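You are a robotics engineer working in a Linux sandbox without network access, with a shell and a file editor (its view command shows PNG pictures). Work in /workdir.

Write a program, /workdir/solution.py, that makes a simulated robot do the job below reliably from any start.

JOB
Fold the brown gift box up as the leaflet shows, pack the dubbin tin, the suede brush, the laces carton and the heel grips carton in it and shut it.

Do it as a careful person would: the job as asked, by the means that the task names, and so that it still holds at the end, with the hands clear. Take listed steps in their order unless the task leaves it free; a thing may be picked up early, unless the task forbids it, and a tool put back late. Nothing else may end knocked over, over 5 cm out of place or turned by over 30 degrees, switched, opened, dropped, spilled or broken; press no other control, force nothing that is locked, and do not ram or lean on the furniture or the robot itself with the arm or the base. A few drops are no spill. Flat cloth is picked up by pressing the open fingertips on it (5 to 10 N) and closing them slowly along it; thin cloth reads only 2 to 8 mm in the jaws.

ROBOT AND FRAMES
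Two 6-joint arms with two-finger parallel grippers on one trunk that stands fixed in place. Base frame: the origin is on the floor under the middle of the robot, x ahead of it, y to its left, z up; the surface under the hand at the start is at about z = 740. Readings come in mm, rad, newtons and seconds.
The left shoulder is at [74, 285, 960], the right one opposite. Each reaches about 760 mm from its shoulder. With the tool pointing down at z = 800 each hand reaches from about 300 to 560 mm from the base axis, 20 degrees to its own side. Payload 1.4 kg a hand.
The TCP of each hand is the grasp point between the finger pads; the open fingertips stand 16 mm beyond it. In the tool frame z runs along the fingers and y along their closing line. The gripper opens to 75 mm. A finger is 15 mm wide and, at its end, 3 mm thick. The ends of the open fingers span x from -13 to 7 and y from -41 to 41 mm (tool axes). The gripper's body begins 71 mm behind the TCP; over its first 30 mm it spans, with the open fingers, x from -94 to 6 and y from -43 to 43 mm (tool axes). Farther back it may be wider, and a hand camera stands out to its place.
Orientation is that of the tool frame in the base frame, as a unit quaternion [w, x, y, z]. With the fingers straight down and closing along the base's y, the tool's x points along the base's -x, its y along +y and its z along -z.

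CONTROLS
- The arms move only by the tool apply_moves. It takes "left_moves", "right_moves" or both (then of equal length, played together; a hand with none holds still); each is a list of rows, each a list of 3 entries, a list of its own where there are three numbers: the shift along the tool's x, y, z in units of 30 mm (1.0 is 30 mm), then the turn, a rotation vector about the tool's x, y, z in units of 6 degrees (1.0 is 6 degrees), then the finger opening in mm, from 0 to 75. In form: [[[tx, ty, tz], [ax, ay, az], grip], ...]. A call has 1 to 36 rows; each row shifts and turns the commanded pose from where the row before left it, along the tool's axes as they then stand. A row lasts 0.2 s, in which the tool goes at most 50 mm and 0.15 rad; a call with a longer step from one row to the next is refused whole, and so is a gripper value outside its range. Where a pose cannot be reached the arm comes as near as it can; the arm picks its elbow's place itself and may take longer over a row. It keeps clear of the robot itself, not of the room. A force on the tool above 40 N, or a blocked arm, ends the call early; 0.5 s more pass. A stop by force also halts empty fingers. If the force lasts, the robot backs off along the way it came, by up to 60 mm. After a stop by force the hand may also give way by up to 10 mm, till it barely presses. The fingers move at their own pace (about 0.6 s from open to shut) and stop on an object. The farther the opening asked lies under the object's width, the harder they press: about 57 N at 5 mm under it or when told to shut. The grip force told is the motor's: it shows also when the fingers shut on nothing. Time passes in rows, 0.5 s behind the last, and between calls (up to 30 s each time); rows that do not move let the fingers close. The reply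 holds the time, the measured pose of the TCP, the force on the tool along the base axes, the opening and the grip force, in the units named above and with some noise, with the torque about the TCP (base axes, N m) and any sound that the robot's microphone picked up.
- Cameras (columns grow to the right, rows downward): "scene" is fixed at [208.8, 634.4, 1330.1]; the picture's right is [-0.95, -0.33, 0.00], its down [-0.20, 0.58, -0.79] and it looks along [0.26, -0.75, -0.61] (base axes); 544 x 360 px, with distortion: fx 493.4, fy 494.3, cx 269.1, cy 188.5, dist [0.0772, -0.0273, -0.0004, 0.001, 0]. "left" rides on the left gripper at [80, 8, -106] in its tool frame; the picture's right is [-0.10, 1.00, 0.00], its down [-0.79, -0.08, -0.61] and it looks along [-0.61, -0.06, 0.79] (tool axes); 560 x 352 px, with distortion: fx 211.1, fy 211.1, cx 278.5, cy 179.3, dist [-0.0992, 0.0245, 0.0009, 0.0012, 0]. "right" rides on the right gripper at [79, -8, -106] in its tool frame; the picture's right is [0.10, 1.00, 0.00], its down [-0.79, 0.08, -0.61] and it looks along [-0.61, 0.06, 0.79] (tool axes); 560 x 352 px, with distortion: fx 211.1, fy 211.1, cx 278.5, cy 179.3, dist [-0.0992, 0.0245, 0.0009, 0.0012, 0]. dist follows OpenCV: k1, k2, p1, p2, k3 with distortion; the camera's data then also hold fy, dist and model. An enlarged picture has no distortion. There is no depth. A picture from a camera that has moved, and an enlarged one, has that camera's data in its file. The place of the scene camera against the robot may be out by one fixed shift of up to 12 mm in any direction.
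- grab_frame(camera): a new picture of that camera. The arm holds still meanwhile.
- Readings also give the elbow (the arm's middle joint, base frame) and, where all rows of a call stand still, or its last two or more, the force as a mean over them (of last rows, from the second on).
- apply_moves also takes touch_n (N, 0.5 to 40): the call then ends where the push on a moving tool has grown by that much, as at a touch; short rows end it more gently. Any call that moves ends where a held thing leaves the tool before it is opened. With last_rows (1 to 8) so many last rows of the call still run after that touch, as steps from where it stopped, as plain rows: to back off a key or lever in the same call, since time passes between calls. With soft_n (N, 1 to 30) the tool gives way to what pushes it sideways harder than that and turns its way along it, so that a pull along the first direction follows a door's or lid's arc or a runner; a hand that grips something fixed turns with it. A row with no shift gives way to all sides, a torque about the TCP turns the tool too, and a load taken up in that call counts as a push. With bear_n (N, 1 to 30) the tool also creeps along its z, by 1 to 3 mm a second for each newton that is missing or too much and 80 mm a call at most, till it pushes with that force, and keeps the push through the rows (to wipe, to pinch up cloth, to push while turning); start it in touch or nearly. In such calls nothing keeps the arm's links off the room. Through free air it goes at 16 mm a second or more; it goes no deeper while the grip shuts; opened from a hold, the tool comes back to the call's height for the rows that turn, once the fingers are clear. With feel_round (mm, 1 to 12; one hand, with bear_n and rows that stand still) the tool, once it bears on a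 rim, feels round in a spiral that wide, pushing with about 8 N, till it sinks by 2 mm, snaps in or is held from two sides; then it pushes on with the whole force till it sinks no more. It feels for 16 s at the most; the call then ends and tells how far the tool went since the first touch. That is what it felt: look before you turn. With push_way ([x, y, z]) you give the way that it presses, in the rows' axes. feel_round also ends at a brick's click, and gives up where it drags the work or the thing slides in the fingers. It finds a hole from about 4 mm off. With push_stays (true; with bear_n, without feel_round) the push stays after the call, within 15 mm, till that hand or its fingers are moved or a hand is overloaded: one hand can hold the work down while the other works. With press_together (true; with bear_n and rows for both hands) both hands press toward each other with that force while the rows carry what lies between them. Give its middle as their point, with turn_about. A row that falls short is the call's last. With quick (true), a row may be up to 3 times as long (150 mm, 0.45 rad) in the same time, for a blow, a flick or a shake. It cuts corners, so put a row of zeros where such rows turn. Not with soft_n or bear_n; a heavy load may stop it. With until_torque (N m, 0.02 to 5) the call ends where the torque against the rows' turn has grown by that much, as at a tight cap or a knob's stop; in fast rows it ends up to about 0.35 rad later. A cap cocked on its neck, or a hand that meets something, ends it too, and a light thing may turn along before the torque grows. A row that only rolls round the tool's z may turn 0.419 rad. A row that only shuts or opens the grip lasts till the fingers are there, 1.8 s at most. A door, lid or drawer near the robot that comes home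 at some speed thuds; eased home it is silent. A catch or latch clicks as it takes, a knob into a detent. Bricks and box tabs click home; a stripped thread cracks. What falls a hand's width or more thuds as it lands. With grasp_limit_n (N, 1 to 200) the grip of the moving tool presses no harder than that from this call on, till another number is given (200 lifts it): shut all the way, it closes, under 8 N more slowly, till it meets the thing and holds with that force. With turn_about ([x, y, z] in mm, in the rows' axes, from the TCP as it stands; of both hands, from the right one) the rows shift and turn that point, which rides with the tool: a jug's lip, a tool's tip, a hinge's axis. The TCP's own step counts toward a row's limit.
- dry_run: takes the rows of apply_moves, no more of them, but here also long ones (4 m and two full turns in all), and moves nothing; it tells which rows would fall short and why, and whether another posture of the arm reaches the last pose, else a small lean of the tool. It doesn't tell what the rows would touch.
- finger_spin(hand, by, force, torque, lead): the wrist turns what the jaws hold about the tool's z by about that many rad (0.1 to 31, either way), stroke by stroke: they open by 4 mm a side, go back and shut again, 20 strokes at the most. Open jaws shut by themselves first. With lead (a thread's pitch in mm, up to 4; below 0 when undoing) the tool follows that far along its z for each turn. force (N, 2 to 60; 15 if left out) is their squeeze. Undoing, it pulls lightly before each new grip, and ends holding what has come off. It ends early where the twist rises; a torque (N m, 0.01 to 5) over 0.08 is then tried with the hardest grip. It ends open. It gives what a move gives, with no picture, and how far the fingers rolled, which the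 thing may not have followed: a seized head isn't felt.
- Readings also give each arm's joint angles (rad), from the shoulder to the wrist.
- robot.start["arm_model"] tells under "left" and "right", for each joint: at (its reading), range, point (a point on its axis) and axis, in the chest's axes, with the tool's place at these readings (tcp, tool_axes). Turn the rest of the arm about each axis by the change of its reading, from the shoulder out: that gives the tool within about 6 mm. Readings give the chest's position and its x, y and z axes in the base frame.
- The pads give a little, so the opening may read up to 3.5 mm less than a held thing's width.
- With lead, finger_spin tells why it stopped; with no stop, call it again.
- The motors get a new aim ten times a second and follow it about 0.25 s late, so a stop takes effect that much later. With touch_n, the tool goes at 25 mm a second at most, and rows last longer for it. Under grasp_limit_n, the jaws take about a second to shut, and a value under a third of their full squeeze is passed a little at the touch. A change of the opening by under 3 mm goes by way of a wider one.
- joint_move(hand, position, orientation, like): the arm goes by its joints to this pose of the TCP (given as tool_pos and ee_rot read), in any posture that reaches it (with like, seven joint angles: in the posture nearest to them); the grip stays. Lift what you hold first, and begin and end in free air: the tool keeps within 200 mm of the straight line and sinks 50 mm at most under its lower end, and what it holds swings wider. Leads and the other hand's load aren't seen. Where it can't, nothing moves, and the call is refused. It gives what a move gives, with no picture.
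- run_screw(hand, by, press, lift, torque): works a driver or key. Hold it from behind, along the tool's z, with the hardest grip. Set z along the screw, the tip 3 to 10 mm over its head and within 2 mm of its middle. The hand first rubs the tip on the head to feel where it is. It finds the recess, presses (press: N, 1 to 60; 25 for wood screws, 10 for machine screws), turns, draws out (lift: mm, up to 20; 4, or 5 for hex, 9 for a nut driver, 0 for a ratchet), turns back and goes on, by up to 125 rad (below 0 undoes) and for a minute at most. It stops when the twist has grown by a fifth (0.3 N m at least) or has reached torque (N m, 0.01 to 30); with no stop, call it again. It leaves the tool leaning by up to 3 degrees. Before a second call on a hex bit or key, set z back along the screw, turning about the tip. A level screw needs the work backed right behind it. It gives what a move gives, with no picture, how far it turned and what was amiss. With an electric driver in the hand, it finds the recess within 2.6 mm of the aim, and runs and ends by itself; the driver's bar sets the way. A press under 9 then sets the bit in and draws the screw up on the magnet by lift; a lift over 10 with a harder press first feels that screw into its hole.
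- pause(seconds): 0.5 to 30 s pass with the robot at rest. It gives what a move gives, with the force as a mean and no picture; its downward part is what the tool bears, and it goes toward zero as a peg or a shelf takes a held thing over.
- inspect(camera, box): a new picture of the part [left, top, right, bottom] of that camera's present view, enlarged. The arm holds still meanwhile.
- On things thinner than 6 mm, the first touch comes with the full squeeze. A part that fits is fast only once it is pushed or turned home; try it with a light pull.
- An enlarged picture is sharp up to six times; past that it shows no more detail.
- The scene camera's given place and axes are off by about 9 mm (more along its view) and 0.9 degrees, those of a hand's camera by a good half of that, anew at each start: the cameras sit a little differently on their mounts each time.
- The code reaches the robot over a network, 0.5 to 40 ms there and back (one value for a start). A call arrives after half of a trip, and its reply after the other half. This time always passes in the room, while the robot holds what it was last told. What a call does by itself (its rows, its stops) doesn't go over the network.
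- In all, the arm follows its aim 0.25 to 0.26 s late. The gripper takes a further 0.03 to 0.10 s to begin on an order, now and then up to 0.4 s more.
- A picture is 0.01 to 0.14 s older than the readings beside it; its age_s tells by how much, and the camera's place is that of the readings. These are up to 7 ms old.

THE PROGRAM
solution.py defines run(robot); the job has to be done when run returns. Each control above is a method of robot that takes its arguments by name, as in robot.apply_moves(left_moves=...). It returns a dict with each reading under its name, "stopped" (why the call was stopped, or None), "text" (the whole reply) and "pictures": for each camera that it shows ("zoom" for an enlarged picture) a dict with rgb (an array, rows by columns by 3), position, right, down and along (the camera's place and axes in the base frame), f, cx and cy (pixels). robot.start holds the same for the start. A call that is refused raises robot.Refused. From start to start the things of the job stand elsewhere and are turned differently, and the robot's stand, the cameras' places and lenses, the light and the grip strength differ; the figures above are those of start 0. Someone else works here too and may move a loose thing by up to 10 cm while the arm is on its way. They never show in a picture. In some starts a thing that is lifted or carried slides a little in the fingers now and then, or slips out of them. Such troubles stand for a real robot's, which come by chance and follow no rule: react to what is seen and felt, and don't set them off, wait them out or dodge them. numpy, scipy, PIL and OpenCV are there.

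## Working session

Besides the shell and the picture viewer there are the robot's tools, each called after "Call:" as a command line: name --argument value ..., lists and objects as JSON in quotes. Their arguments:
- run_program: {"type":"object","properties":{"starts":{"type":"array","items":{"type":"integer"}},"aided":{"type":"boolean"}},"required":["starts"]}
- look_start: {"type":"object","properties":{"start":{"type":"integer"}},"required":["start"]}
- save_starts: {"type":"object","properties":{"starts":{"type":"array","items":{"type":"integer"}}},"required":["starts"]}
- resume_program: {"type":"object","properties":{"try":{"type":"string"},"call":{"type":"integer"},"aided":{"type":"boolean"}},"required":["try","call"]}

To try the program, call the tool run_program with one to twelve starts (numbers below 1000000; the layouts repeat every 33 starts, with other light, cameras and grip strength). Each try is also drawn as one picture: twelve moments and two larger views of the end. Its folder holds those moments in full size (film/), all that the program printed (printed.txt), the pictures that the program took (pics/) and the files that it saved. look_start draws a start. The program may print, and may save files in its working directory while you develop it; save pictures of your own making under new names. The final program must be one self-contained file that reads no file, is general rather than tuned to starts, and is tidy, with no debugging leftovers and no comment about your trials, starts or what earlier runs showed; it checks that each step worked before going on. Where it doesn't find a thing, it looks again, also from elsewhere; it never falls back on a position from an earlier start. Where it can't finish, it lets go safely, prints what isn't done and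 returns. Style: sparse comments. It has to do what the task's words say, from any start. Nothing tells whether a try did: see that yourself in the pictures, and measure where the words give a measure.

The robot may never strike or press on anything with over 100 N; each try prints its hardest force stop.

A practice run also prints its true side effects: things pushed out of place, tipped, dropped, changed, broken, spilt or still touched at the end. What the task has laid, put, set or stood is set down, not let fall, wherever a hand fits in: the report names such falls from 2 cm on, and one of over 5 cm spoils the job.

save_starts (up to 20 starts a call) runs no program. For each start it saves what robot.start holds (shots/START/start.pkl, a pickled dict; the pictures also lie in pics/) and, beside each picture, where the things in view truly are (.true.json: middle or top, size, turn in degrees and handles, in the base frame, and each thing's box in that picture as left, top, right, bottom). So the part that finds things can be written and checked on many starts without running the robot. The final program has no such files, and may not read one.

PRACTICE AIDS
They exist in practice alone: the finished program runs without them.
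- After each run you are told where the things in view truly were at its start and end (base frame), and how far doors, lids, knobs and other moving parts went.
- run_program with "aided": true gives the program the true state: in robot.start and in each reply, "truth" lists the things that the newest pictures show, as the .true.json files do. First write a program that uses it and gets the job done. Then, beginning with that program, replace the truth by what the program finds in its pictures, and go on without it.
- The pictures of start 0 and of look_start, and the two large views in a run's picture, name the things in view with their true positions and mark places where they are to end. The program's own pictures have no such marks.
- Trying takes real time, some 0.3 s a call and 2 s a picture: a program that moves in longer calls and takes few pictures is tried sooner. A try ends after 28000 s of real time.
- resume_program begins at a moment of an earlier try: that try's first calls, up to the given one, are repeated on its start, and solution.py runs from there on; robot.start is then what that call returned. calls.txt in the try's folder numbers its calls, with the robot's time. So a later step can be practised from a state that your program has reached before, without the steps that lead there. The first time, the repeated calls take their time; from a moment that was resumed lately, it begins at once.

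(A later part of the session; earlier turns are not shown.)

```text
truly, at the end (base frame, mm): brown gift box middle [425.0, 18.0, 742.0], turned 173.0 degrees; dubbin tin middle [493.0, 233.0, 751.0], turned -117.0 degrees; brown gift box inside top [425.0, 16.0, 743.0], turned 173.0 degrees; suede brush middle [428.0, 259.0, 753.0], turned 90.0 degrees; laces carton middle [632.0, -300.0, 749.0], turned 87.0 degrees; heel grips carton middle [436.0, -319.0, 749.0], turned -180.0 degrees; brown gift box right back ear middle [337.0, -39.0, 766.0], turned to 83.7 degrees (shut 90.0, open 0.0); brown gift box right side middle [322.0, 30.0, 763.0], turned to 83.4 degrees (shut 90.0, open 0.0); brown gift box inner wall middle [435.0, 100.0, 796.0], turned to 75.0 degrees (shut 90.0, open 0.0); brown gift box wall top middle [436.0, 113.0, 778.0], turned to 8.8 degrees (shut 90.0, open 0.0); brown gift box front wall middle [435.0, 98.0, 758.0], turned to 51.4 degrees (shut 90.0, open 0.0); brown gift box right front ear middle [356.0, 93.0, 766.0], turned to 84.7 degrees (shut 90.0, open 0.0); brown gift box back wall middle [414.0, -71.0, 742.0], turned to 0.0 degrees (shut 90.0, open 0.0); brown gift box left front ear middle [510.0, 76.0, 766.0], turned to 81.9 degrees (shut 90.0, open 0.0); brown gift box right lid wing middle [291.0, -143.0, 742.0], turned to 0.2 degrees (shut 90.0, open 0.0); brown gift box lid middle [404.0, -154.0, 742.0], turned to -0.0 degrees (shut 90.0, open 0.0)
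truly, parts that move: brown gift box right front ear turns from 90 (shut) to 0 (open) degrees: -0 at the start, -10.6 to 142.5 on the way, 84.7 at the end; brown gift box right side turns from 90 (shut) to 0 (open) degrees: 0 at the start, 0 to 139.4 on the way, 83.4 at the end; brown gift box front wall turns from 90 (shut) to 0 (open) degrees: -0 at the start, -1.9 to 91.5 on the way, 51.4 at the end; brown gift box wall top turns from 90 (shut) to 0 (open) degrees: -0 at the start, -4.9 to 60 on the way, 8.8 at the end; brown gift box inner wall turns from 90 (shut) to 0 (open) degrees: -0 at the start, -1.2 to 129.5 on the way, 75 at the end; brown gift box left back ear turns from 90 (shut) to 0 (open) degrees: 0 at the start, -9.2 to 131.4 on the way, 76.9 at the end; brown gift box left lid wing turns from 90 (shut) to 0 (open) degrees: 0 at the start, 0 to 0.2 on the way, 0.2 at the end; brown gift box right back ear turns from 90 (shut) to 0 (open) degrees: 0 at the start, -10.6 to 142.4 on the way, 83.7 at the end
TROUBLE in roll-front-wall-over 761 Trouble('gave up')

start 78: the program ran to its end; ended at 1620 s after 883 calls; force stops 4, the hardest at 40 N; side effects: gift is still touched; gift inner is still touched; picture: runs/077_start78/film.png
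truly, at the start (base frame, mm): brown gift box middle [410.0, -38.0, 741.0], turned -59.0 degrees; dubbin tin middle [385.0, 172.0, 751.0], turned 171.0 degrees; brown gift box inside top [412.0, -37.0, 743.0], turned -59.0 degrees; suede brush middle [467.0, 266.0, 753.0], turned -148.0 degrees; laces carton middle [476.0, -274.0, 749.0], turned -39.0 degrees; heel grips carton middle [566.0, -200.0, 749.0], turned 104.0 degrees; brown gift box left back ear middle [423.0, 113.0, 741.0], turned to 0.0 degrees (shut 90.0, open 0.0); brown gift box left side middle [347.0, 68.0, 741.0], turned to 0.0 degrees (shut 90.0, open 0.0); brown gift box left lid wing middle [503.0, 149.0, 741.0], turned to 0.0 degrees (shut 90.0, open 0.0); brown gift box left front ear middle [269.0, 21.0, 741.0], turned to -0.0 degrees (shut 90.0, open 0.0); brown gift box inner wall middle [291.0, -109.0, 741.0], turned to 0.0 degrees (shut 90.0, open 0.0); brown gift box wall top middle [312.0, -97.0, 741.0], turned to -0.0 degrees (shut 90.0, open 0.0); skate wheel middle [342.0, 377.0, 776.0], turned 0.0 degrees; brown gift box front wall middle [334.0, -84.0, 741.0], turned to -0.0 degrees (shut 90.0, open 0.0); brown gift box right front ear middle [395.0, -190.0, 741.0], turned to -0.0 degrees (shut 90.0, open 0.0); thumb nut middle [423.0, 362.0, 756.0], turned -90.0 degrees
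truly, at the end (base frame, mm): brown gift box middle [430.0, 36.0, 741.0], turned 174.0 degrees; dubbin tin middle [367.0, 265.0, 751.0], turned 171.0 degrees; brown gift box inside top [429.0, 34.0, 743.0], turned 174.0 degrees; suede brush middle [467.0, 267.0, 753.0], turned -148.0 degrees; laces carton middle [447.0, -308.0, 749.0], turned 2.0 degrees; heel grips carton middle [553.0, -296.0, 749.0], turned 92.0 degrees; brown gift box back wall middle [421.0, -53.0, 741.0], turned to 0.2 degrees (shut 90.0, open 0.0); brown gift box front wall middle [438.0, 118.0, 757.0], turned to 47.3 degrees (shut 90.0, open 0.0); brown gift box right front ear middle [357.0, 111.0, 768.0], turned to 84.0 degrees (shut 90.0, open 0.0); brown gift box wall top middle [439.0, 134.0, 776.0], turned to 13.5 degrees (shut 90.0, open 0.0); brown gift box inner wall middle [439.0, 129.0, 799.0], turned to 47.1 degrees (shut 90.0, open 0.0); brown gift box right back ear middle [341.0, -23.0, 767.0], turned to 83.5 degrees (shut 90.0, open 0.0); brown gift box right side middle [324.0, 46.0, 763.0], turned to 78.2 degrees (shut 90.0, open 0.0); brown gift box left back ear middle [505.0, -40.0, 767.0], turned to 80.5 degrees (shut 90.0, open 0.0); brown gift box left front ear middle [515.0, 96.0, 768.0], turned to 82.8 degrees (shut 90.0, open 0.0); brown gift box lid middle [413.0, -136.0, 742.0], turned to -0.1 degrees (shut 90.0, open 0.0)
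truly, parts that move: brown gift box left back ear turns from 90 (shut) to 0 (open) degrees: 0 at the start, -9.6 to 137.6 on the way, 80.5 at the end; brown gift box left side turns from 90 (shut) to 0 (open) degrees: 0 at the start, 0 to 139 on the way, 78.4 at the end; brown gift box left lid wing turns from 90 (shut) to 0 (open) degrees: 0 at the start, 0 to 0.2 on the way, 0.2 at the end; brown gift box left front ear turns from 90 (shut) to 0 (open) degrees: -0 at the start, -9.6 to 139.5 on the way, 82.8 at the end; brown gift box inner wall turns from 90 (shut) to 0 (open) degrees: 0 at the start, -0.9 to 126.1 on the way, 47.1 at the end; brown gift box wall top turns from 90 (shut) to 0 (open) degrees: -0 at the start, -4.8 to 60.2 on the way, 13.5 at the end; brown gift box front wall turns from 90 (shut) to 0 (open) degrees: -0 at the start, -1.9 to 91.4 on the way, 47.3 at the end; brown gift box right front ear turns from 90 (shut) to 0 (open) degrees: -0 at the start, -8.3 to 141.4 on the way, 84 at the end
TROUBLE in roll-front-wall-over 880 RuntimeError('time')

start 79: the program ran to its end; ended at 1380 s after 744 calls; force stops 3, the hardest at 40 N; side effects: none; picture: runs/077_start79/film.png
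truly, at the start (base frame, mm): brown gift box middle [352.0, -33.0, 741.0], turned -97.0 degrees; dubbin tin middle [263.0, 154.0, 751.0], turned -15.0 degrees; brown gift box inside top [354.0, -33.0, 743.0], turned -97.0 degrees; suede brush middle [250.0, 269.0, 753.0], turned 5.0 degrees; laces carton middle [269.0, -244.0, 749.0], turned -139.0 degrees; heel grips carton middle [205.0, -330.0, 749.0], turned 94.0 degrees; brown gift box right side middle [337.0, -155.0, 741.0], turned to 0.0 degrees (shut 90.0, open 0.0); brown gift box right back ear middle [425.0, -166.0, 741.0], turned to 0.0 degrees (shut 90.0, open 0.0); brown gift box right front ear middle [246.0, -144.0, 741.0], turned to 0.0 degrees (shut 90.0, open 0.0); brown gift box left front ear middle [277.0, 100.0, 741.0], turned to -0.0 degrees (shut 90.0, open 0.0); brown gift box front wall middle [264.0, -22.0, 741.0], turned to -0.0 degrees (shut 90.0, open 0.0); brown gift box wall top middle [239.0, -19.0, 741.0], turned to 0.0 degrees (shut 90.0, open 0.0); brown gift box inner wall middle [215.0, -16.0, 741.0], turned to 0.0 degrees (shut 90.0, open 0.0); brown gift box left side middle [368.0, 89.0, 741.0], turned to 0.0 degrees (shut 90.0, open 0.0); brown gift box right lid wing middle [513.0, -167.0, 741.0], turned to 0.0 degrees (shut 90.0, open 0.0); brown gift box back wall middle [441.0, -44.0, 741.0], turned to 0.0 degrees (shut 90.0, open 0.0)
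truly, at the end (base frame, mm): brown gift box middle [400.0, 17.0, 741.0], turned 172.0 degrees; dubbin tin middle [416.0, 234.0, 751.0], turned 15.0 degrees; brown gift box inside top [400.0, 15.0, 743.0], turned 172.0 degrees; suede brush middle [250.0, 269.0, 753.0], turned 5.0 degrees; laces carton middle [415.0, -317.0, 749.0], turned 180.0 degrees; heel grips carton middle [205.0, -330.0, 749.0], turned 94.0 degrees; brown gift box inner wall middle [414.0, 118.0, 797.0], turned to 28.0 degrees (shut 90.0, open 0.0); brown gift box wall top middle [414.0, 118.0, 773.0], turned to 25.4 degrees (shut 90.0, open 0.0); brown gift box back wall middle [388.0, -72.0, 742.0], turned to 0.1 degrees (shut 90.0, open 0.0); brown gift box front wall middle [411.0, 100.0, 756.0], turned to 40.3 degrees (shut 90.0, open 0.0); brown gift box left back ear middle [472.0, -63.0, 767.0], turned to 78.2 degrees (shut 90.0, open 0.0); brown gift box right back ear middle [309.0, -39.0, 767.0], turned to 83.7 degrees (shut 90.0, open 0.0); brown gift box right front ear middle [330.0, 94.0, 768.0], turned to 84.0 degrees (shut 90.0, open 0.0); brown gift box left front ear middle [488.0, 73.0, 768.0], turned to 82.0 degrees (shut 90.0, open 0.0); brown gift box left side middle [505.0, 2.0, 763.0], turned to 78.1 degrees (shut 90.0, open 0.0); brown gift box right side middle [295.0, 31.0, 763.0], turned to 78.3 degrees (shut 90.0, open 0.0)
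truly, parts that move: brown gift box right side turns from 90 (shut) to 0 (open) degrees: 0 at the start, 0 to 139.8 on the way, 78.3 at the end; brown gift box right back ear turns from 90 (shut) to 0 (open) degrees: 0 at the start, -11.3 to 143.7 on the way, 83.7 at the end; brown gift box right front ear turns from 90 (shut) to 0 (open) degrees: 0 at the start, -11.3 to 141.4 on the way, 84 at the end; brown gift box left front ear turns from 90 (shut) to 0 (open) degrees: -0 at the start, -10.7 to 138.1 on the way, 82 at the end; brown gift box front wall turns from 90 (shut) to 0 (open) degrees: -0 at the start, -3.7 to 91.5 on the way, 40.3 at the end; brown gift box wall top turns from 90 (shut) to 0 (open) degrees: 0 at the start, -1.6 to 59.8 on the way, 25.4 at the end; brown gift box inner wall turns from 90 (shut) to 0 (open) degrees: 0 at the start, -0.8 to 129.2 on the way, 28 at the end; brown gift box left side turns from 90 (shut) to 0 (open) degrees: 0 at the start, 0 to 139.5 on the way, 78.1 at the end
TROUBLE in roll-front-wall-over 741 Trouble('gave up')

start 81: the program ran to its end; ended at 1211 s after 725 calls; force stops 1, the hardest at 40 N; side effects: none; picture: runs/077_start81/film.png
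truly, at the start (base frame, mm): brown gift box middle [417.0, -44.0, 741.0], turned -120.0 degrees; dubbin tin middle [388.0, 156.0, 751.0], turned 110.0 degrees; brown gift box inside top [419.0, -45.0, 743.0], turned -120.0 degrees; suede brush middle [322.0, 272.0, 753.0], turned 172.0 degrees; laces carton middle [299.0, -256.0, 749.0], turned 114.0 degrees; heel grips carton middle [465.0, -339.0, 749.0], turned -133.0 degrees; brown gift box right side middle [356.0, -151.0, 741.0], turned to 0.0 degrees (shut 90.0, open 0.0); brown gift box right back ear middle [433.0, -195.0, 741.0], turned to 0.0 degrees (shut 90.0, open 0.0); brown gift box left front ear middle [399.0, 108.0, 741.0], turned to -0.0 degrees (shut 90.0, open 0.0); brown gift box inner wall middle [297.0, 24.0, 742.0], turned to -0.0 degrees (shut 90.0, open 0.0); brown gift box right front ear middle [277.0, -106.0, 741.0], turned to -0.0 degrees (shut 90.0, open 0.0); brown gift box wall top middle [318.0, 12.0, 741.0], turned to -0.0 degrees (shut 90.0, open 0.0); brown gift box front wall middle [340.0, 0.0, 741.0], turned to -0.0 degrees (shut 90.0, open 0.0); brown gift box back wall middle [495.0, -89.0, 741.0], turned to 0.0 degrees (shut 90.0, open 0.0); brown gift box right lid wing middle [514.0, -230.0, 741.0], turned to 0.0 degrees (shut 90.0, open 0.0); brown gift box left side middle [478.0, 63.0, 741.0], turned to 0.0 degrees (shut 90.0, open 0.0)
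truly, at the end (base frame, mm): brown gift box middle [433.0, 2.0, 741.0], turned 171.0 degrees; dubbin tin middle [385.0, 28.0, 754.0], turned 73.0 degrees; brown gift box inside top [433.0, 0.0, 743.0], turned 171.0 degrees; suede brush middle [479.0, 18.0, 756.0], turned 171.0 degrees; laces carton middle [383.0, -26.0, 752.0], turned 171.0 degrees; heel grips carton middle [469.0, -34.0, 752.0], turned 171.0 degrees; skate wheel middle [292.0, 377.0, 776.0], turned 0.0 degrees; thumb nut middle [373.0, 362.0, 756.0], turned -90.0 degrees; toe stop middle [435.0, 362.0, 769.0], turned -90.0 degrees; parts board middle [413.0, 417.0, 759.0], turned -90.0 degrees; cushion washer middle [438.0, 417.0, 760.0], turned -90.0 degrees; brown gift box right lid wing middle [328.0, -45.0, 835.0], turned to 93.0 degrees (shut 90.0, open 0.0); brown gift box right front ear middle [370.0, 78.0, 764.0], turned to 89.5 degrees (shut 90.0, open 0.0); brown gift box lid middle [420.0, -77.0, 836.0], turned to 51.1 degrees (shut 90.0, open 0.0); brown gift box right back ear middle [346.0, -50.0, 763.0], turned to 85.9 degrees (shut 90.0, open 0.0); brown gift box lid flap middle [424.0, -50.0, 908.0], turned to 38.8 degrees (shut 90.0, open 0.0)
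truly, parts that move: brown gift box right side turns from 90 (shut) to 0 (open) degrees: 0 at the start, 0 to 138.5 on the way, 88.7 at the end; brown gift box right back ear turns from 90 (shut) to 0 (open) degrees: 0 at the start, -8.7 to 143.7 on the way, 85.9 at the end; brown gift box left front ear turns from 90 (shut) to 0 (open) degrees: -0 at the start, -7.8 to 141 on the way, 89.5 at the end; brown gift box inner wall turns from 90 (shut) to 0 (open) degrees: -0 at the start, -0.6 to 109.6 on the way, 97.5 at the end; brown gift box right front ear turns from 90 (shut) to 0 (open) degrees: -0 at the start, -8.7 to 142.5 on the way, 89.5 at the end; brown gift box wall top turns from 90 (shut) to 0 (open) degrees: -0 at the start, -0.1 to 97.9 on the way, 81.4 at the end; brown gift box front wall turns from 90 (shut) to 0 (open) degrees: -0 at the start, -3.7 to 91.2 on the way, 89.4 at the end; brown gift box back wall turns from 90 (shut) to 0 (open) degrees: 0 at the start, -1.1 to 90.7 on the way, 70.4 at the end
ALL DONE 725 1822

start 91: the program ran to its end; ended at 1229 s after 661 calls; force stops 8, the hardest at 41 N; side effects: gift is still touched; gift roll is still touched; gift inner is still touched; picture: runs/077_start91/film.png
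truly, at the start (base frame, mm): brown gift box middle [505.0, 16.0, 741.0], turned 87.0 degrees; dubbin tin middle [329.0, 230.0, 751.0], turned -77.0 degrees; brown gift box inside top [504.0, 16.0, 743.0], turned 87.0 degrees; suede brush middle [440.0, 247.0, 753.0], turned 95.0 degrees; laces carton middle [365.0, -201.0, 749.0], turned -66.0 degrees; heel grips carton middle [446.0, -261.0, 749.0], turned 160.0 degrees; skate wheel middle [342.0, 457.0, 776.0], turned 0.0 degrees; blue barrel cushion middle [423.0, 472.0, 754.0], turned -90.0 degrees; skate wheel middle [342.0, 377.0, 776.0], turned 0.0 degrees; yellow cone cushion middle [423.0, 417.0, 754.0], turned -90.0 degrees; cushion washer middle [488.0, 472.0, 760.0], turned -90.0 degrees; parts board middle [463.0, 417.0, 759.0], turned -90.0 degrees; thumb nut middle [423.0, 362.0, 756.0], turned -90.0 degrees; cushion washer middle [488.0, 417.0, 760.0], turned -90.0 degrees; brown gift box left lid wing middle [324.0, -88.0, 741.0], turned to 0.0 degrees (shut 90.0, open 0.0); toe stop middle [485.0, 362.0, 769.0], turned -90.0 degrees
truly, at the end (base frame, mm): brown gift box middle [410.0, 43.0, 741.0], turned 166.0 degrees; dubbin tin middle [359.0, 250.0, 751.0], turned -76.0 degrees; brown gift box inside top [410.0, 41.0, 743.0], turned 166.0 degrees; suede brush middle [464.0, 252.0, 753.0], turned -179.0 degrees; laces carton middle [415.0, -320.0, 749.0], turned 0.0 degrees; heel grips carton middle [516.0, -339.0, 749.0], turned -179.0 degrees; brown gift box inner wall middle [428.0, 111.0, 784.0], turned to 96.7 degrees (shut 90.0, open 0.0); brown gift box wall top middle [433.0, 132.0, 781.0], turned to 27.4 degrees (shut 90.0, open 0.0); brown gift box front wall middle [430.0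, 120.0, 760.0], turned to 56.2 degrees (shut 90.0, open 0.0); brown gift box back wall middle [388.0, -44.0, 742.0], turned to 0.5 degrees (shut 90.0, open 0.0); brown gift box right back ear middle [319.0, -3.0, 762.0], turned to 84.4 degrees (shut 90.0, open 0.0); brown gift box left back ear middle [467.0, -45.0, 762.0], turned to 74.6 degrees (shut 90.0, open 0.0); brown gift box left front ear middle [502.0, 64.0, 762.0], turned to 138.8 degrees (shut 90.0, open 0.0); brown gift box right front ear middle [340.0, 105.0, 762.0], turned to 141.7 degrees (shut 90.0, open 0.0); brown gift box right side middle [313.0, 68.0, 763.0], turned to 91.8 degrees (shut 90.0, open 0.0); brown gift box left side middle [508.0, 17.0, 763.0], turned to 91.8 degrees (shut 90.0, open 0.0)
truly, parts that move: brown gift box left lid wing turns from 90 (shut) to 0 (open) degrees: 0 at the start, 0 to 0.5 on the way, 0.5 at the end; brown gift box right back ear turns from 90 (shut) to 0 (open) degrees: 0 at the start, -10.9 to 143.6 on the way, 84.4 at the end; brown gift box right lid wing turns from 90 (shut) to 0 (open) degrees: 0 at the start, 0 to 0.4 on the way, 0.4 at the end; brown gift box right side turns from 90 (shut) to 0 (open) degrees: 0 at the start, 0 to 139.6 on the way, 91.8 at the end; brown gift box left back ear turns from 90 (shut) to 0 (open) degrees: 0 at the start, -10.5 to 127.7 on the way, 74.6 at the end; brown gift box left side turns from 90 (shut) to 0 (open) degrees: 0 at the start, 0 to 139.4 on the way, 91.8 at the end; brown gift box lid turns from 90 (shut) to 0 (open) degrees: -0 at the start, -0.8 to 2.5 on the way, -0.6 at the end; brown gift box lid flap turns from 90 (shut) to 0 (open) degrees: -0 at the start, -0 to -0 on the way, 0 at the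 end
TROUBLE in roll-front-wall-over 658 Trouble('gave up')
```

```bash
cd /workdir; f(){ sed -E 's/ +/ /g; s/ at \[[^]]*\]//; s/box\[[^ ]* [^ ]* [^ ]* //; s/[LR]be=[0-9]* //g; s/ F \[[^ ]* [^ ]* / Fz /; s/ F \[ [^ ]* [^ ]* / Fz /' | cut -c1-$1; }; for s in 69 70 72 73 75 77 78 79 81 91; do d=runs/077_start$s; echo "== $s $(sed -n '/CKPT fold-left-back-ear/,$p' $d/dev.txt | grep -E 'look' | head -1 | grep -oE ' (Ls|Rs|Lfe|Rfe)=[0-9]+' | tr -d '\n') $(ls $d | grep ck_fold-left-back)"; sed -n '/CKPT fold-left-back-ear/,$p' $d/dev.txt | grep -E "tipped|swept|tuck|squeezed|dragged|press" | f 130 | head -8 | awk 'NR<=4 || !/swept/'; done
```

```text
== 69  Rfe=85 Lfe=70 Rs=82 Ls=83 ck_fold-left-back-ear-in_289_521.2.pkl
301 tipped err [ 2.5 0.3 -13.9] Fz 23.1] w 31.6 0.2 wt=1 Rfe=85 Lfe=70 Rs=82 Ls=83 Rbe=85
312 tipped err [-10. -1.3 -8.5] Fz 24.4] w 42.6 10.3 iw=31 wt=10 Rfe=85 Lfe=70 Rs=82 Ls=83 Rbe=85
329 swept err [ 7.5 1.3 15.8] Fz 4.2 19.4] w 31.3 0.0 iw=72 wt=19 fw=93 Lfe=102 Rfe=110 Rs=81 Ls=78
331 swept err [ 9.8 1.3 12.5] Fz -0.4 16.6] w 31.3 0.1 iw=78 wt=19 fw=92 Lfe=101 Rfe=105 Ls=80 Rs=81
== 70  Lfe=83 Rfe=84 Ls=84 Rs=82 ck_fold-left-back-ear-in_339_566.1.pkl
353 tipped err [-13.1 1.2 -4.1] Fz 24. ] w 43.3 15.0 iw=14 wt=28 Lfe=74 Rfe=84 Ls=85 Rs=82 Rbe=84
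370 swept err [10.1 0. 13.1] Fz 0.2 17.5] w 31.2 0.1 iw=51 wt=47 fw=92 Lfe=105 Rfe=106 Ls=83 Rs=83
372 swept err [11.7 0. 8.6] Fz 2.2 16.6] w 31.2 0.1 iw=69 wt=39 fw=91 Rfe=103 Lfe=102 Ls=84 Rs=84
374 swept err [ -5.6 -4. -27.2] Fz 7.5] w 31.5 0.0 iw=75 fw=88 wt=79 Rfe=89 Lfe=89 Rs=88 Ls=88
395 tuck err [ 0.7 -7.5 -4. ] Fz 23.8] w 27.6 4.5 iw=74 fw=88 wt=80 Rfe=89 Lfe=89 Rs=88
398 squeezed err [-1.6 -5. -5.5] Fz 8.2 -3.9] w 8.7 23.9 fw=90 iw=110 wt=70 Rfe=90 Lfe=90 Rs=88
400 dragged err [-3.4 -8.2 -2. ] Fz 0. 24.2] w 8.7 23.4 fw=90 iw=108 wt=72 Rfe=90 Lfe=90 Rs=88
== 72  Rfe=84 Lfe=83 Rs=84 Ls=85 ck_fold-left-back-ear-in_286_510.7.pkl
300 tipped err [-13.3 -0.7 -6.8] Fz 23.5] w 44.1 14.7 iw=13 wt=29 Rfe=84 Lfe=82 Rs=84 Ls=85 Lbe=83
317 swept err [ 0.4 -2.5 -18.1] Fz 5.9] w 31.6 0.0 iw=51 wt=95 fw=88 Rfe=90 Lfe=90 Rs=90 Ls=90
323 tuck err [ 3. 0.8 -3.7] Fz 23.3] w 27.3 3.7 iw=57 fw=90 wt=97 Lfe=90 Rfe=90 Rs=90 Ls=90
326 squeezed err [-1.6 3.8 -5. ] Fz 8. -0.7] w 8.6 49.8 fw=90 iw=105 wt=75 Lfe=90 Rfe=90 Rs=89 Ls=89
328 dragged err [-2. 1.4 -2.3] Fz 0.8 26.9] w 9.0 13.0 fw=90 iw=104 wt=77 Lfe=90 Rfe=90 Rs=89 Ls=89
343 press 10 err [-1.7 -5. -1. ] Fz 12.5] w 0.0 39.0 wt=81 iw=98 fw=89 Lfe=90 Rfe=90 Ls=89 Rs=89 heard: click, click
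345 press 17 err [-2. -5.4 -2.2] Fz 19.7] w 0.0 38.8 wt=85 iw=94 fw=89 Lfe=90 Rfe=90 Ls=89 Rs=89 Rbe=85
362 tipped err [-3.7 10.7 -5.9] Fz 3.4 19.3] w 37.1 0.0 Lw=17 Ls=89 Rfe=90 Lfe=90
== 73  Rfe=84 Lfe=82 Rs=83 Ls=83 ck_fold-left-back-ear-in_282_513.5.pkl
296 tipped err [-4.3 2. -6.4] Fz 22.9] w 49.1 5.2 iw=10 wt=32 Rfe=84 Lfe=82 Rs=83 Ls=83 Rbe=85
313 swept err [ 1.9 0.6 -14.6] Fz 7.3] w 31.9 0.0 iw=86 wt=58 fw=90 Lfe=93 Rfe=93 Ls=86 Rs=86
321 tuck err [ 3.4 -3.3 -6.3] Fz 22.4] w 32.6 49.4 fw=87 iw=110 wt=27 Lfe=89 Rfe=89 Rs=86 Ls=87
324 squeezed err [ 6.1 -0.6 -7.1] Fz 5.8 -0.3] w 31.5 50.5 fw=87 iw=114 wt=24 Lfe=89 Rfe=89 Rs=87 Ls=87
336 tuck err [ 4.5 -1.8 -9.8] Fz 22.1] w 27.3 2.2 iw=104 fw=88 wt=48 Lfe=89 Rfe=89 Rs=86 Ls=86
340 squeezed err [-0.2 0.8 -9.7] Fz 8.6 -3.5] w 8.4 55.1 fw=91 iw=122 wt=57 Lfe=90 Rfe=90 Rs=87
342 dragged err [-0.8 -0.4 -8.2] Fz -1.8 24.1] w 8.8 13.5 fw=91 iw=120 wt=59 Lfe=90 Rfe=90 Rs=88
359 tuck err [-7.2 3.8 22.2] Fz 31.2] w 40.9 52.2 iw=103 wt=20 fw=67 Rfe=93 Lfe=93 Rs=91
== 75  Lfe=82 Rfe=85 Ls=84 Rs=84 ck_fold-left-back-ear-in_261_476.9.pkl
275 tipped err [-3.9 2.8 -5.4] Fz -1.3 21. ] w 46.0 0.0 wt=14 Lfe=74 Rfe=85 Ls=84 Rs=84 Rbe=84
292 swept err [ 1.8 5.5 -2.7] Fz -1. 12.4] w 31.7 0.0 iw=84 wt=43 fw=91 Lfe=94 Rfe=94 Ls=84 Rs=84
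298 tuck err [ 4.2 3.2 -6.9] Fz 22.8] w 27.6 4.9 iw=110 fw=89 wt=41 Lfe=89 Rfe=89 Rs=86 Ls=86
301 squeezed err [ 0.8 5.1 -7.8] Fz 9.2 -2.4] w 9.0 39.3 fw=91 iw=123 wt=56 Lfe=90 Rfe=90 Rs=87 Ls=87
303 dragged err [-0.4 4. -6.1] Fz 1.5 26.3] w 9.1 11.9 fw=91 iw=120 wt=59 Lfe=90 Rfe=90 Rs=88 Ls=88
316 tuck err [ 3.2 -6.9 -8.2] Fz 22.3] w 26.9 2.1 iw=107 fw=89 wt=45 Rfe=89 Lfe=89 Rs=86 Ls=86
319 squeezed err [ 0.2 -4.3 -8.8] Fz 6.9 -0.3] w 8.5 53.0 fw=91 iw=122 wt=57 bw=1 Rfe=90 Lfe=90 Rs=87 Ls=87
321 dragged err [-1.5 -7.6 -7.1] Fz 1.9 23.3] w 8.8 13.1 fw=91 iw=120 wt=60 bw=1 Rfe=90 Lfe=90 Rs=88 Ls=88
== 77  Rfe=84 Lfe=82 Rs=83 Ls=83 ck_fold-left-back-ear-in_320_562.7.pkl
334 tipped err [-11.8 -2.2 -9.6] Fz 22.9] w 43.4 15.7 iw=14 wt=28 Rfe=84 Lfe=74 Rs=83 Ls=83 Lbe=78
351 swept err [ 4.1 -2.7 -0.1] Fz 0.6 12.1] w 32.2 0.0 iw=91 wt=30 fw=91 Rfe=93 Lfe=93 Rs=82 Ls=82
356 tuck err [ 6.1 1.4 -7.4] Fz 20.5] w 27.7 9.1 fw=89 iw=113 wt=35 Lfe=90 Rfe=90 Ls=85 Rs=85
359 squeezed err [ 1.1 3.3 -6.6] Fz 6.3 -3.4] w 8.4 47.7 fw=91 iw=122 wt=57 Lfe=90 Rfe=90 Ls=87 Rs=87
361 dragged err [ 0.7 1.7 -6.5] Fz 3.4 22.7] w 9.0 13.1 fw=91 iw=120 wt=59 Lfe=90 Rfe=90 Ls=88 Rs=88
372 tuck err [-5.1 0.4 14. ] Fz 30.7] w 40.9 47.7 iw=103 wt=20 fw=67 Lfe=94 Rfe=94 Ls=91 Rs=91
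375 squeezed err [-1.1 4.1 17.3] Fz 4.8] w 41.2 50.3 iw=101 wt=22 fw=66 Lfe=88 Rfe=88 Ls=91 Rs=91
385 tuck err [ 4.1 4.1 -10.6] Fz 21.2] w 28.0 10.7 fw=88 iw=123 wt=24 Rfe=89 Lfe=89 Rs=88 Ls=88
== 78  Rfe=84 Lfe=82 Rs=83 Ls=83 ck_fold-left-back-ear-in_328_552.6.pkl
342 tipped err [ 0.9 1.3 -9.5] Fz 23.9] w 30.1 0.0 wt=2 iw=1 Rfe=84 Lfe=82 Rs=83 Ls=83 Lbe=82
356 tipped err [-14.6 3.7 -5.1] Fz 24. ] w 44.0 14.9 iw=12 wt=31 Rfe=84 Lfe=82 Rs=83 Ls=83 Rbe=84
371 tipped err [-15.1 3.7 -6.2] Fz 24.4] w 43.4 11.8 iw=19 wt=32 Rfe=84 Lfe=82 Rs=82 Ls=83 Rbe=84
386 swept err [ 0.5 -1.3 -17.6] Fz -0.9 8. ] w 31.6 0.0 iw=95 wt=50 fw=88 Lfe=89 Rfe=89 Ls=85 Rs=85
392 tuck err [ 2.7 -1.2 -3.2] Fz 23.9] w 27.0 2.0 iw=108 fw=89 wt=44 Lfe=89 Rfe=89 Ls=86 Rs=86
395 squeezed err [-1.3 1.6 -6.1] Fz 9.6 -1.2] w 8.4 42.9 fw=91 iw=122 wt=58 Lfe=90 Rfe=90 Rs=87 Ls=87
397 dragged err [-1.7 -0.1 -1.4] Fz -2. 26.8] w 9.0 13.0 fw=91 iw=120 wt=60 Lfe=90 Rfe=90 Rs=88 Ls=88
410 tuck err [ 1.7 3.9 15.8] Fz 30.1] w 37.5 48.1 iw=120 wt=4 fw=77 Rfe=96 Lfe=96 Rs=92 Ls=92
== 79  Lfe=82 Rfe=84 Ls=83 Rs=84 ck_fold-left-back-ear-in_293_519.1.pkl
307 tipped err [-13.6 -1.6 -6.8] Fz 23.9] w 43.7 16.6 iw=12 wt=30 Lfe=74 Rfe=84 Ls=84 Rs=84 Lbe=79
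324 swept err [3.8 1.7 1.5] Fz -0.2 13.8] w 32.0 0.1 iw=90 wt=30 fw=91 Lfe=93 Rfe=93 Ls=82 Rs=82
326 swept err [ 5.7 2. -6.6] Fz 2.3 11.3] w 32.0 0.0 iw=101 wt=32 fw=91 Lfe=92 Rfe=92 Ls=83 Rs=83
333 tuck err [ 5.1 -0.5 -6.3] Fz 23.1] w 28.9 19.7 fw=89 iw=115 wt=31 Lfe=90 Rfe=90 Rs=85 Ls=85
336 squeezed err [ 3.5 1.4 -7.8] Fz 6.6 -3.7] w 16.4 35.8 fw=90 iw=124 wt=43 Lfe=90 Rfe=90 Rs=87 Ls=87
349 tuck err [ 2.3 1. -8.2] Fz 22.2] w 27.6 6.9 fw=89 iw=115 wt=34 Lfe=90 Rfe=90 Ls=86 Rs=86
352 squeezed err [-2.5 2.6 -9.8] Fz 2.8 -4.8] w 8.3 56.3 fw=91 iw=122 wt=57 bw=1 Lfe=90 Rfe=90 Rs=87 Ls=87
354 dragged err [-3. 2.1 -6.5] Fz 25.5] w 8.8 14.9 fw=91 iw=120 wt=59 bw=1 Lfe=90 Rfe=90 Rs=88 Ls=88
== 81  Rfe=84 Lfe=83 Rs=83 Ls=82 ck_fold-left-back-ear-in_315_536.8.pkl
328 tipped err [-12.3 5.8 -8. ] Fz 23.2] w 43.9 16.3 iw=11 wt=30 Rfe=84 Lfe=83 Rs=83 Ls=82 Lbe=83
345 swept err [ 3.3 -0.6 -14.7] Fz 7.2] w 31.7 0.0 iw=39 wt=98 fw=89 Rfe=91 Lfe=91 Rs=90 Ls=90
350 tuck err [ 5.5 -0. -7.5] Fz 21.5] w 28.2 7.2 iw=55 fw=90 wt=98 Lfe=91 Rfe=91 Rs=90 Ls=90
353 squeezed err [-0.6 2.6 -6.3] Fz 6.8 -3.6] w 8.6 35.3 fw=90 iw=110 wt=71 Lfe=90 Rfe=90 Rs=88
355 dragged err [-0.7 1.5 -5.7] Fz 23.5] w 8.6 35.8 fw=90 iw=108 wt=72 Lfe=90 Rfe=90 Rs=88
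368 press 10 err [-2.8 -3.6 -2.1] Fz 1.4 13.1] w 0.0 42.5 wt=81 iw=98 fw=89 Lfe=90 Rfe=90 Ls=89 Rs=89 heard: click, click
370 press 17 err [-3. -3.9 -3.6] Fz -0. 19.6] w 0.0 43.5 wt=81 iw=98 fw=89 Lfe=90 Rfe=90 Ls=89 Rs=89 Rbe=85
387 tipped err [-0.7 1.5 -7.8] Fz 4.1 19.3] w 36.6 0.0 Lw=13 Ls=89 Rbe=85
== 91  Rfe=85 Lfe=82 Rs=83 Ls=80 ck_fold-left-back-ear-in_320_549.5.pkl
334 tipped err [-11.7 -5.3 -7.8] Fz 22.3] w 45.2 6.2 iw=11 wt=32 Rfe=84 Lfe=82 Rs=83 Ls=80 Rbe=85
351 swept err [ 6.2 -2. -3.4] Fz 0.6 11.6] w 31.2 0.1 iw=83 wt=42 fw=91 Rfe=94 Lfe=94 Rs=83 Ls=83
357 tuck err [ 8.5 -3.6 -7. ] Fz 21. ] w 35.6 44.2 fw=82 iw=115 wt=2 Rfe=88 Lfe=88 Rs=84 Ls=84
360 squeezed err [11.3 -2.4 -7.6] Fz 7.4 -4.6] w 35.6 51.0 fw=82 iw=115 wt=2 bw=1 Rfe=88 Lfe=88 Rs=84 Ls=84
372 tuck err [4.5 0.9 2. ] Fz 16.5] w 28.8 11.7 iw=110 fw=90 wt=38 Lfe=91 Rfe=91 Ls=85 Rs=85
376 squeezed err [ -1.7 2.1 -11.3] Fz 6.6 -4.5] w 8.4 49.0 fw=91 iw=122 wt=57 Lfe=90 Rfe=90 Rs=87
378 dragged err [-1.4 1.6 -8.4] Fz 1.1 24.7] w 8.8 12.2 fw=91 iw=120 wt=59 Lfe=90 Rfe=90 Rs=88
391 tuck err [-6.1 3.4 21.4] Fz 33.1] w 40.8 49.8 iw=102 wt=22 bw=1 fw=66 Rfe=100 Lfe=100 Rs=92 lid=-1
```

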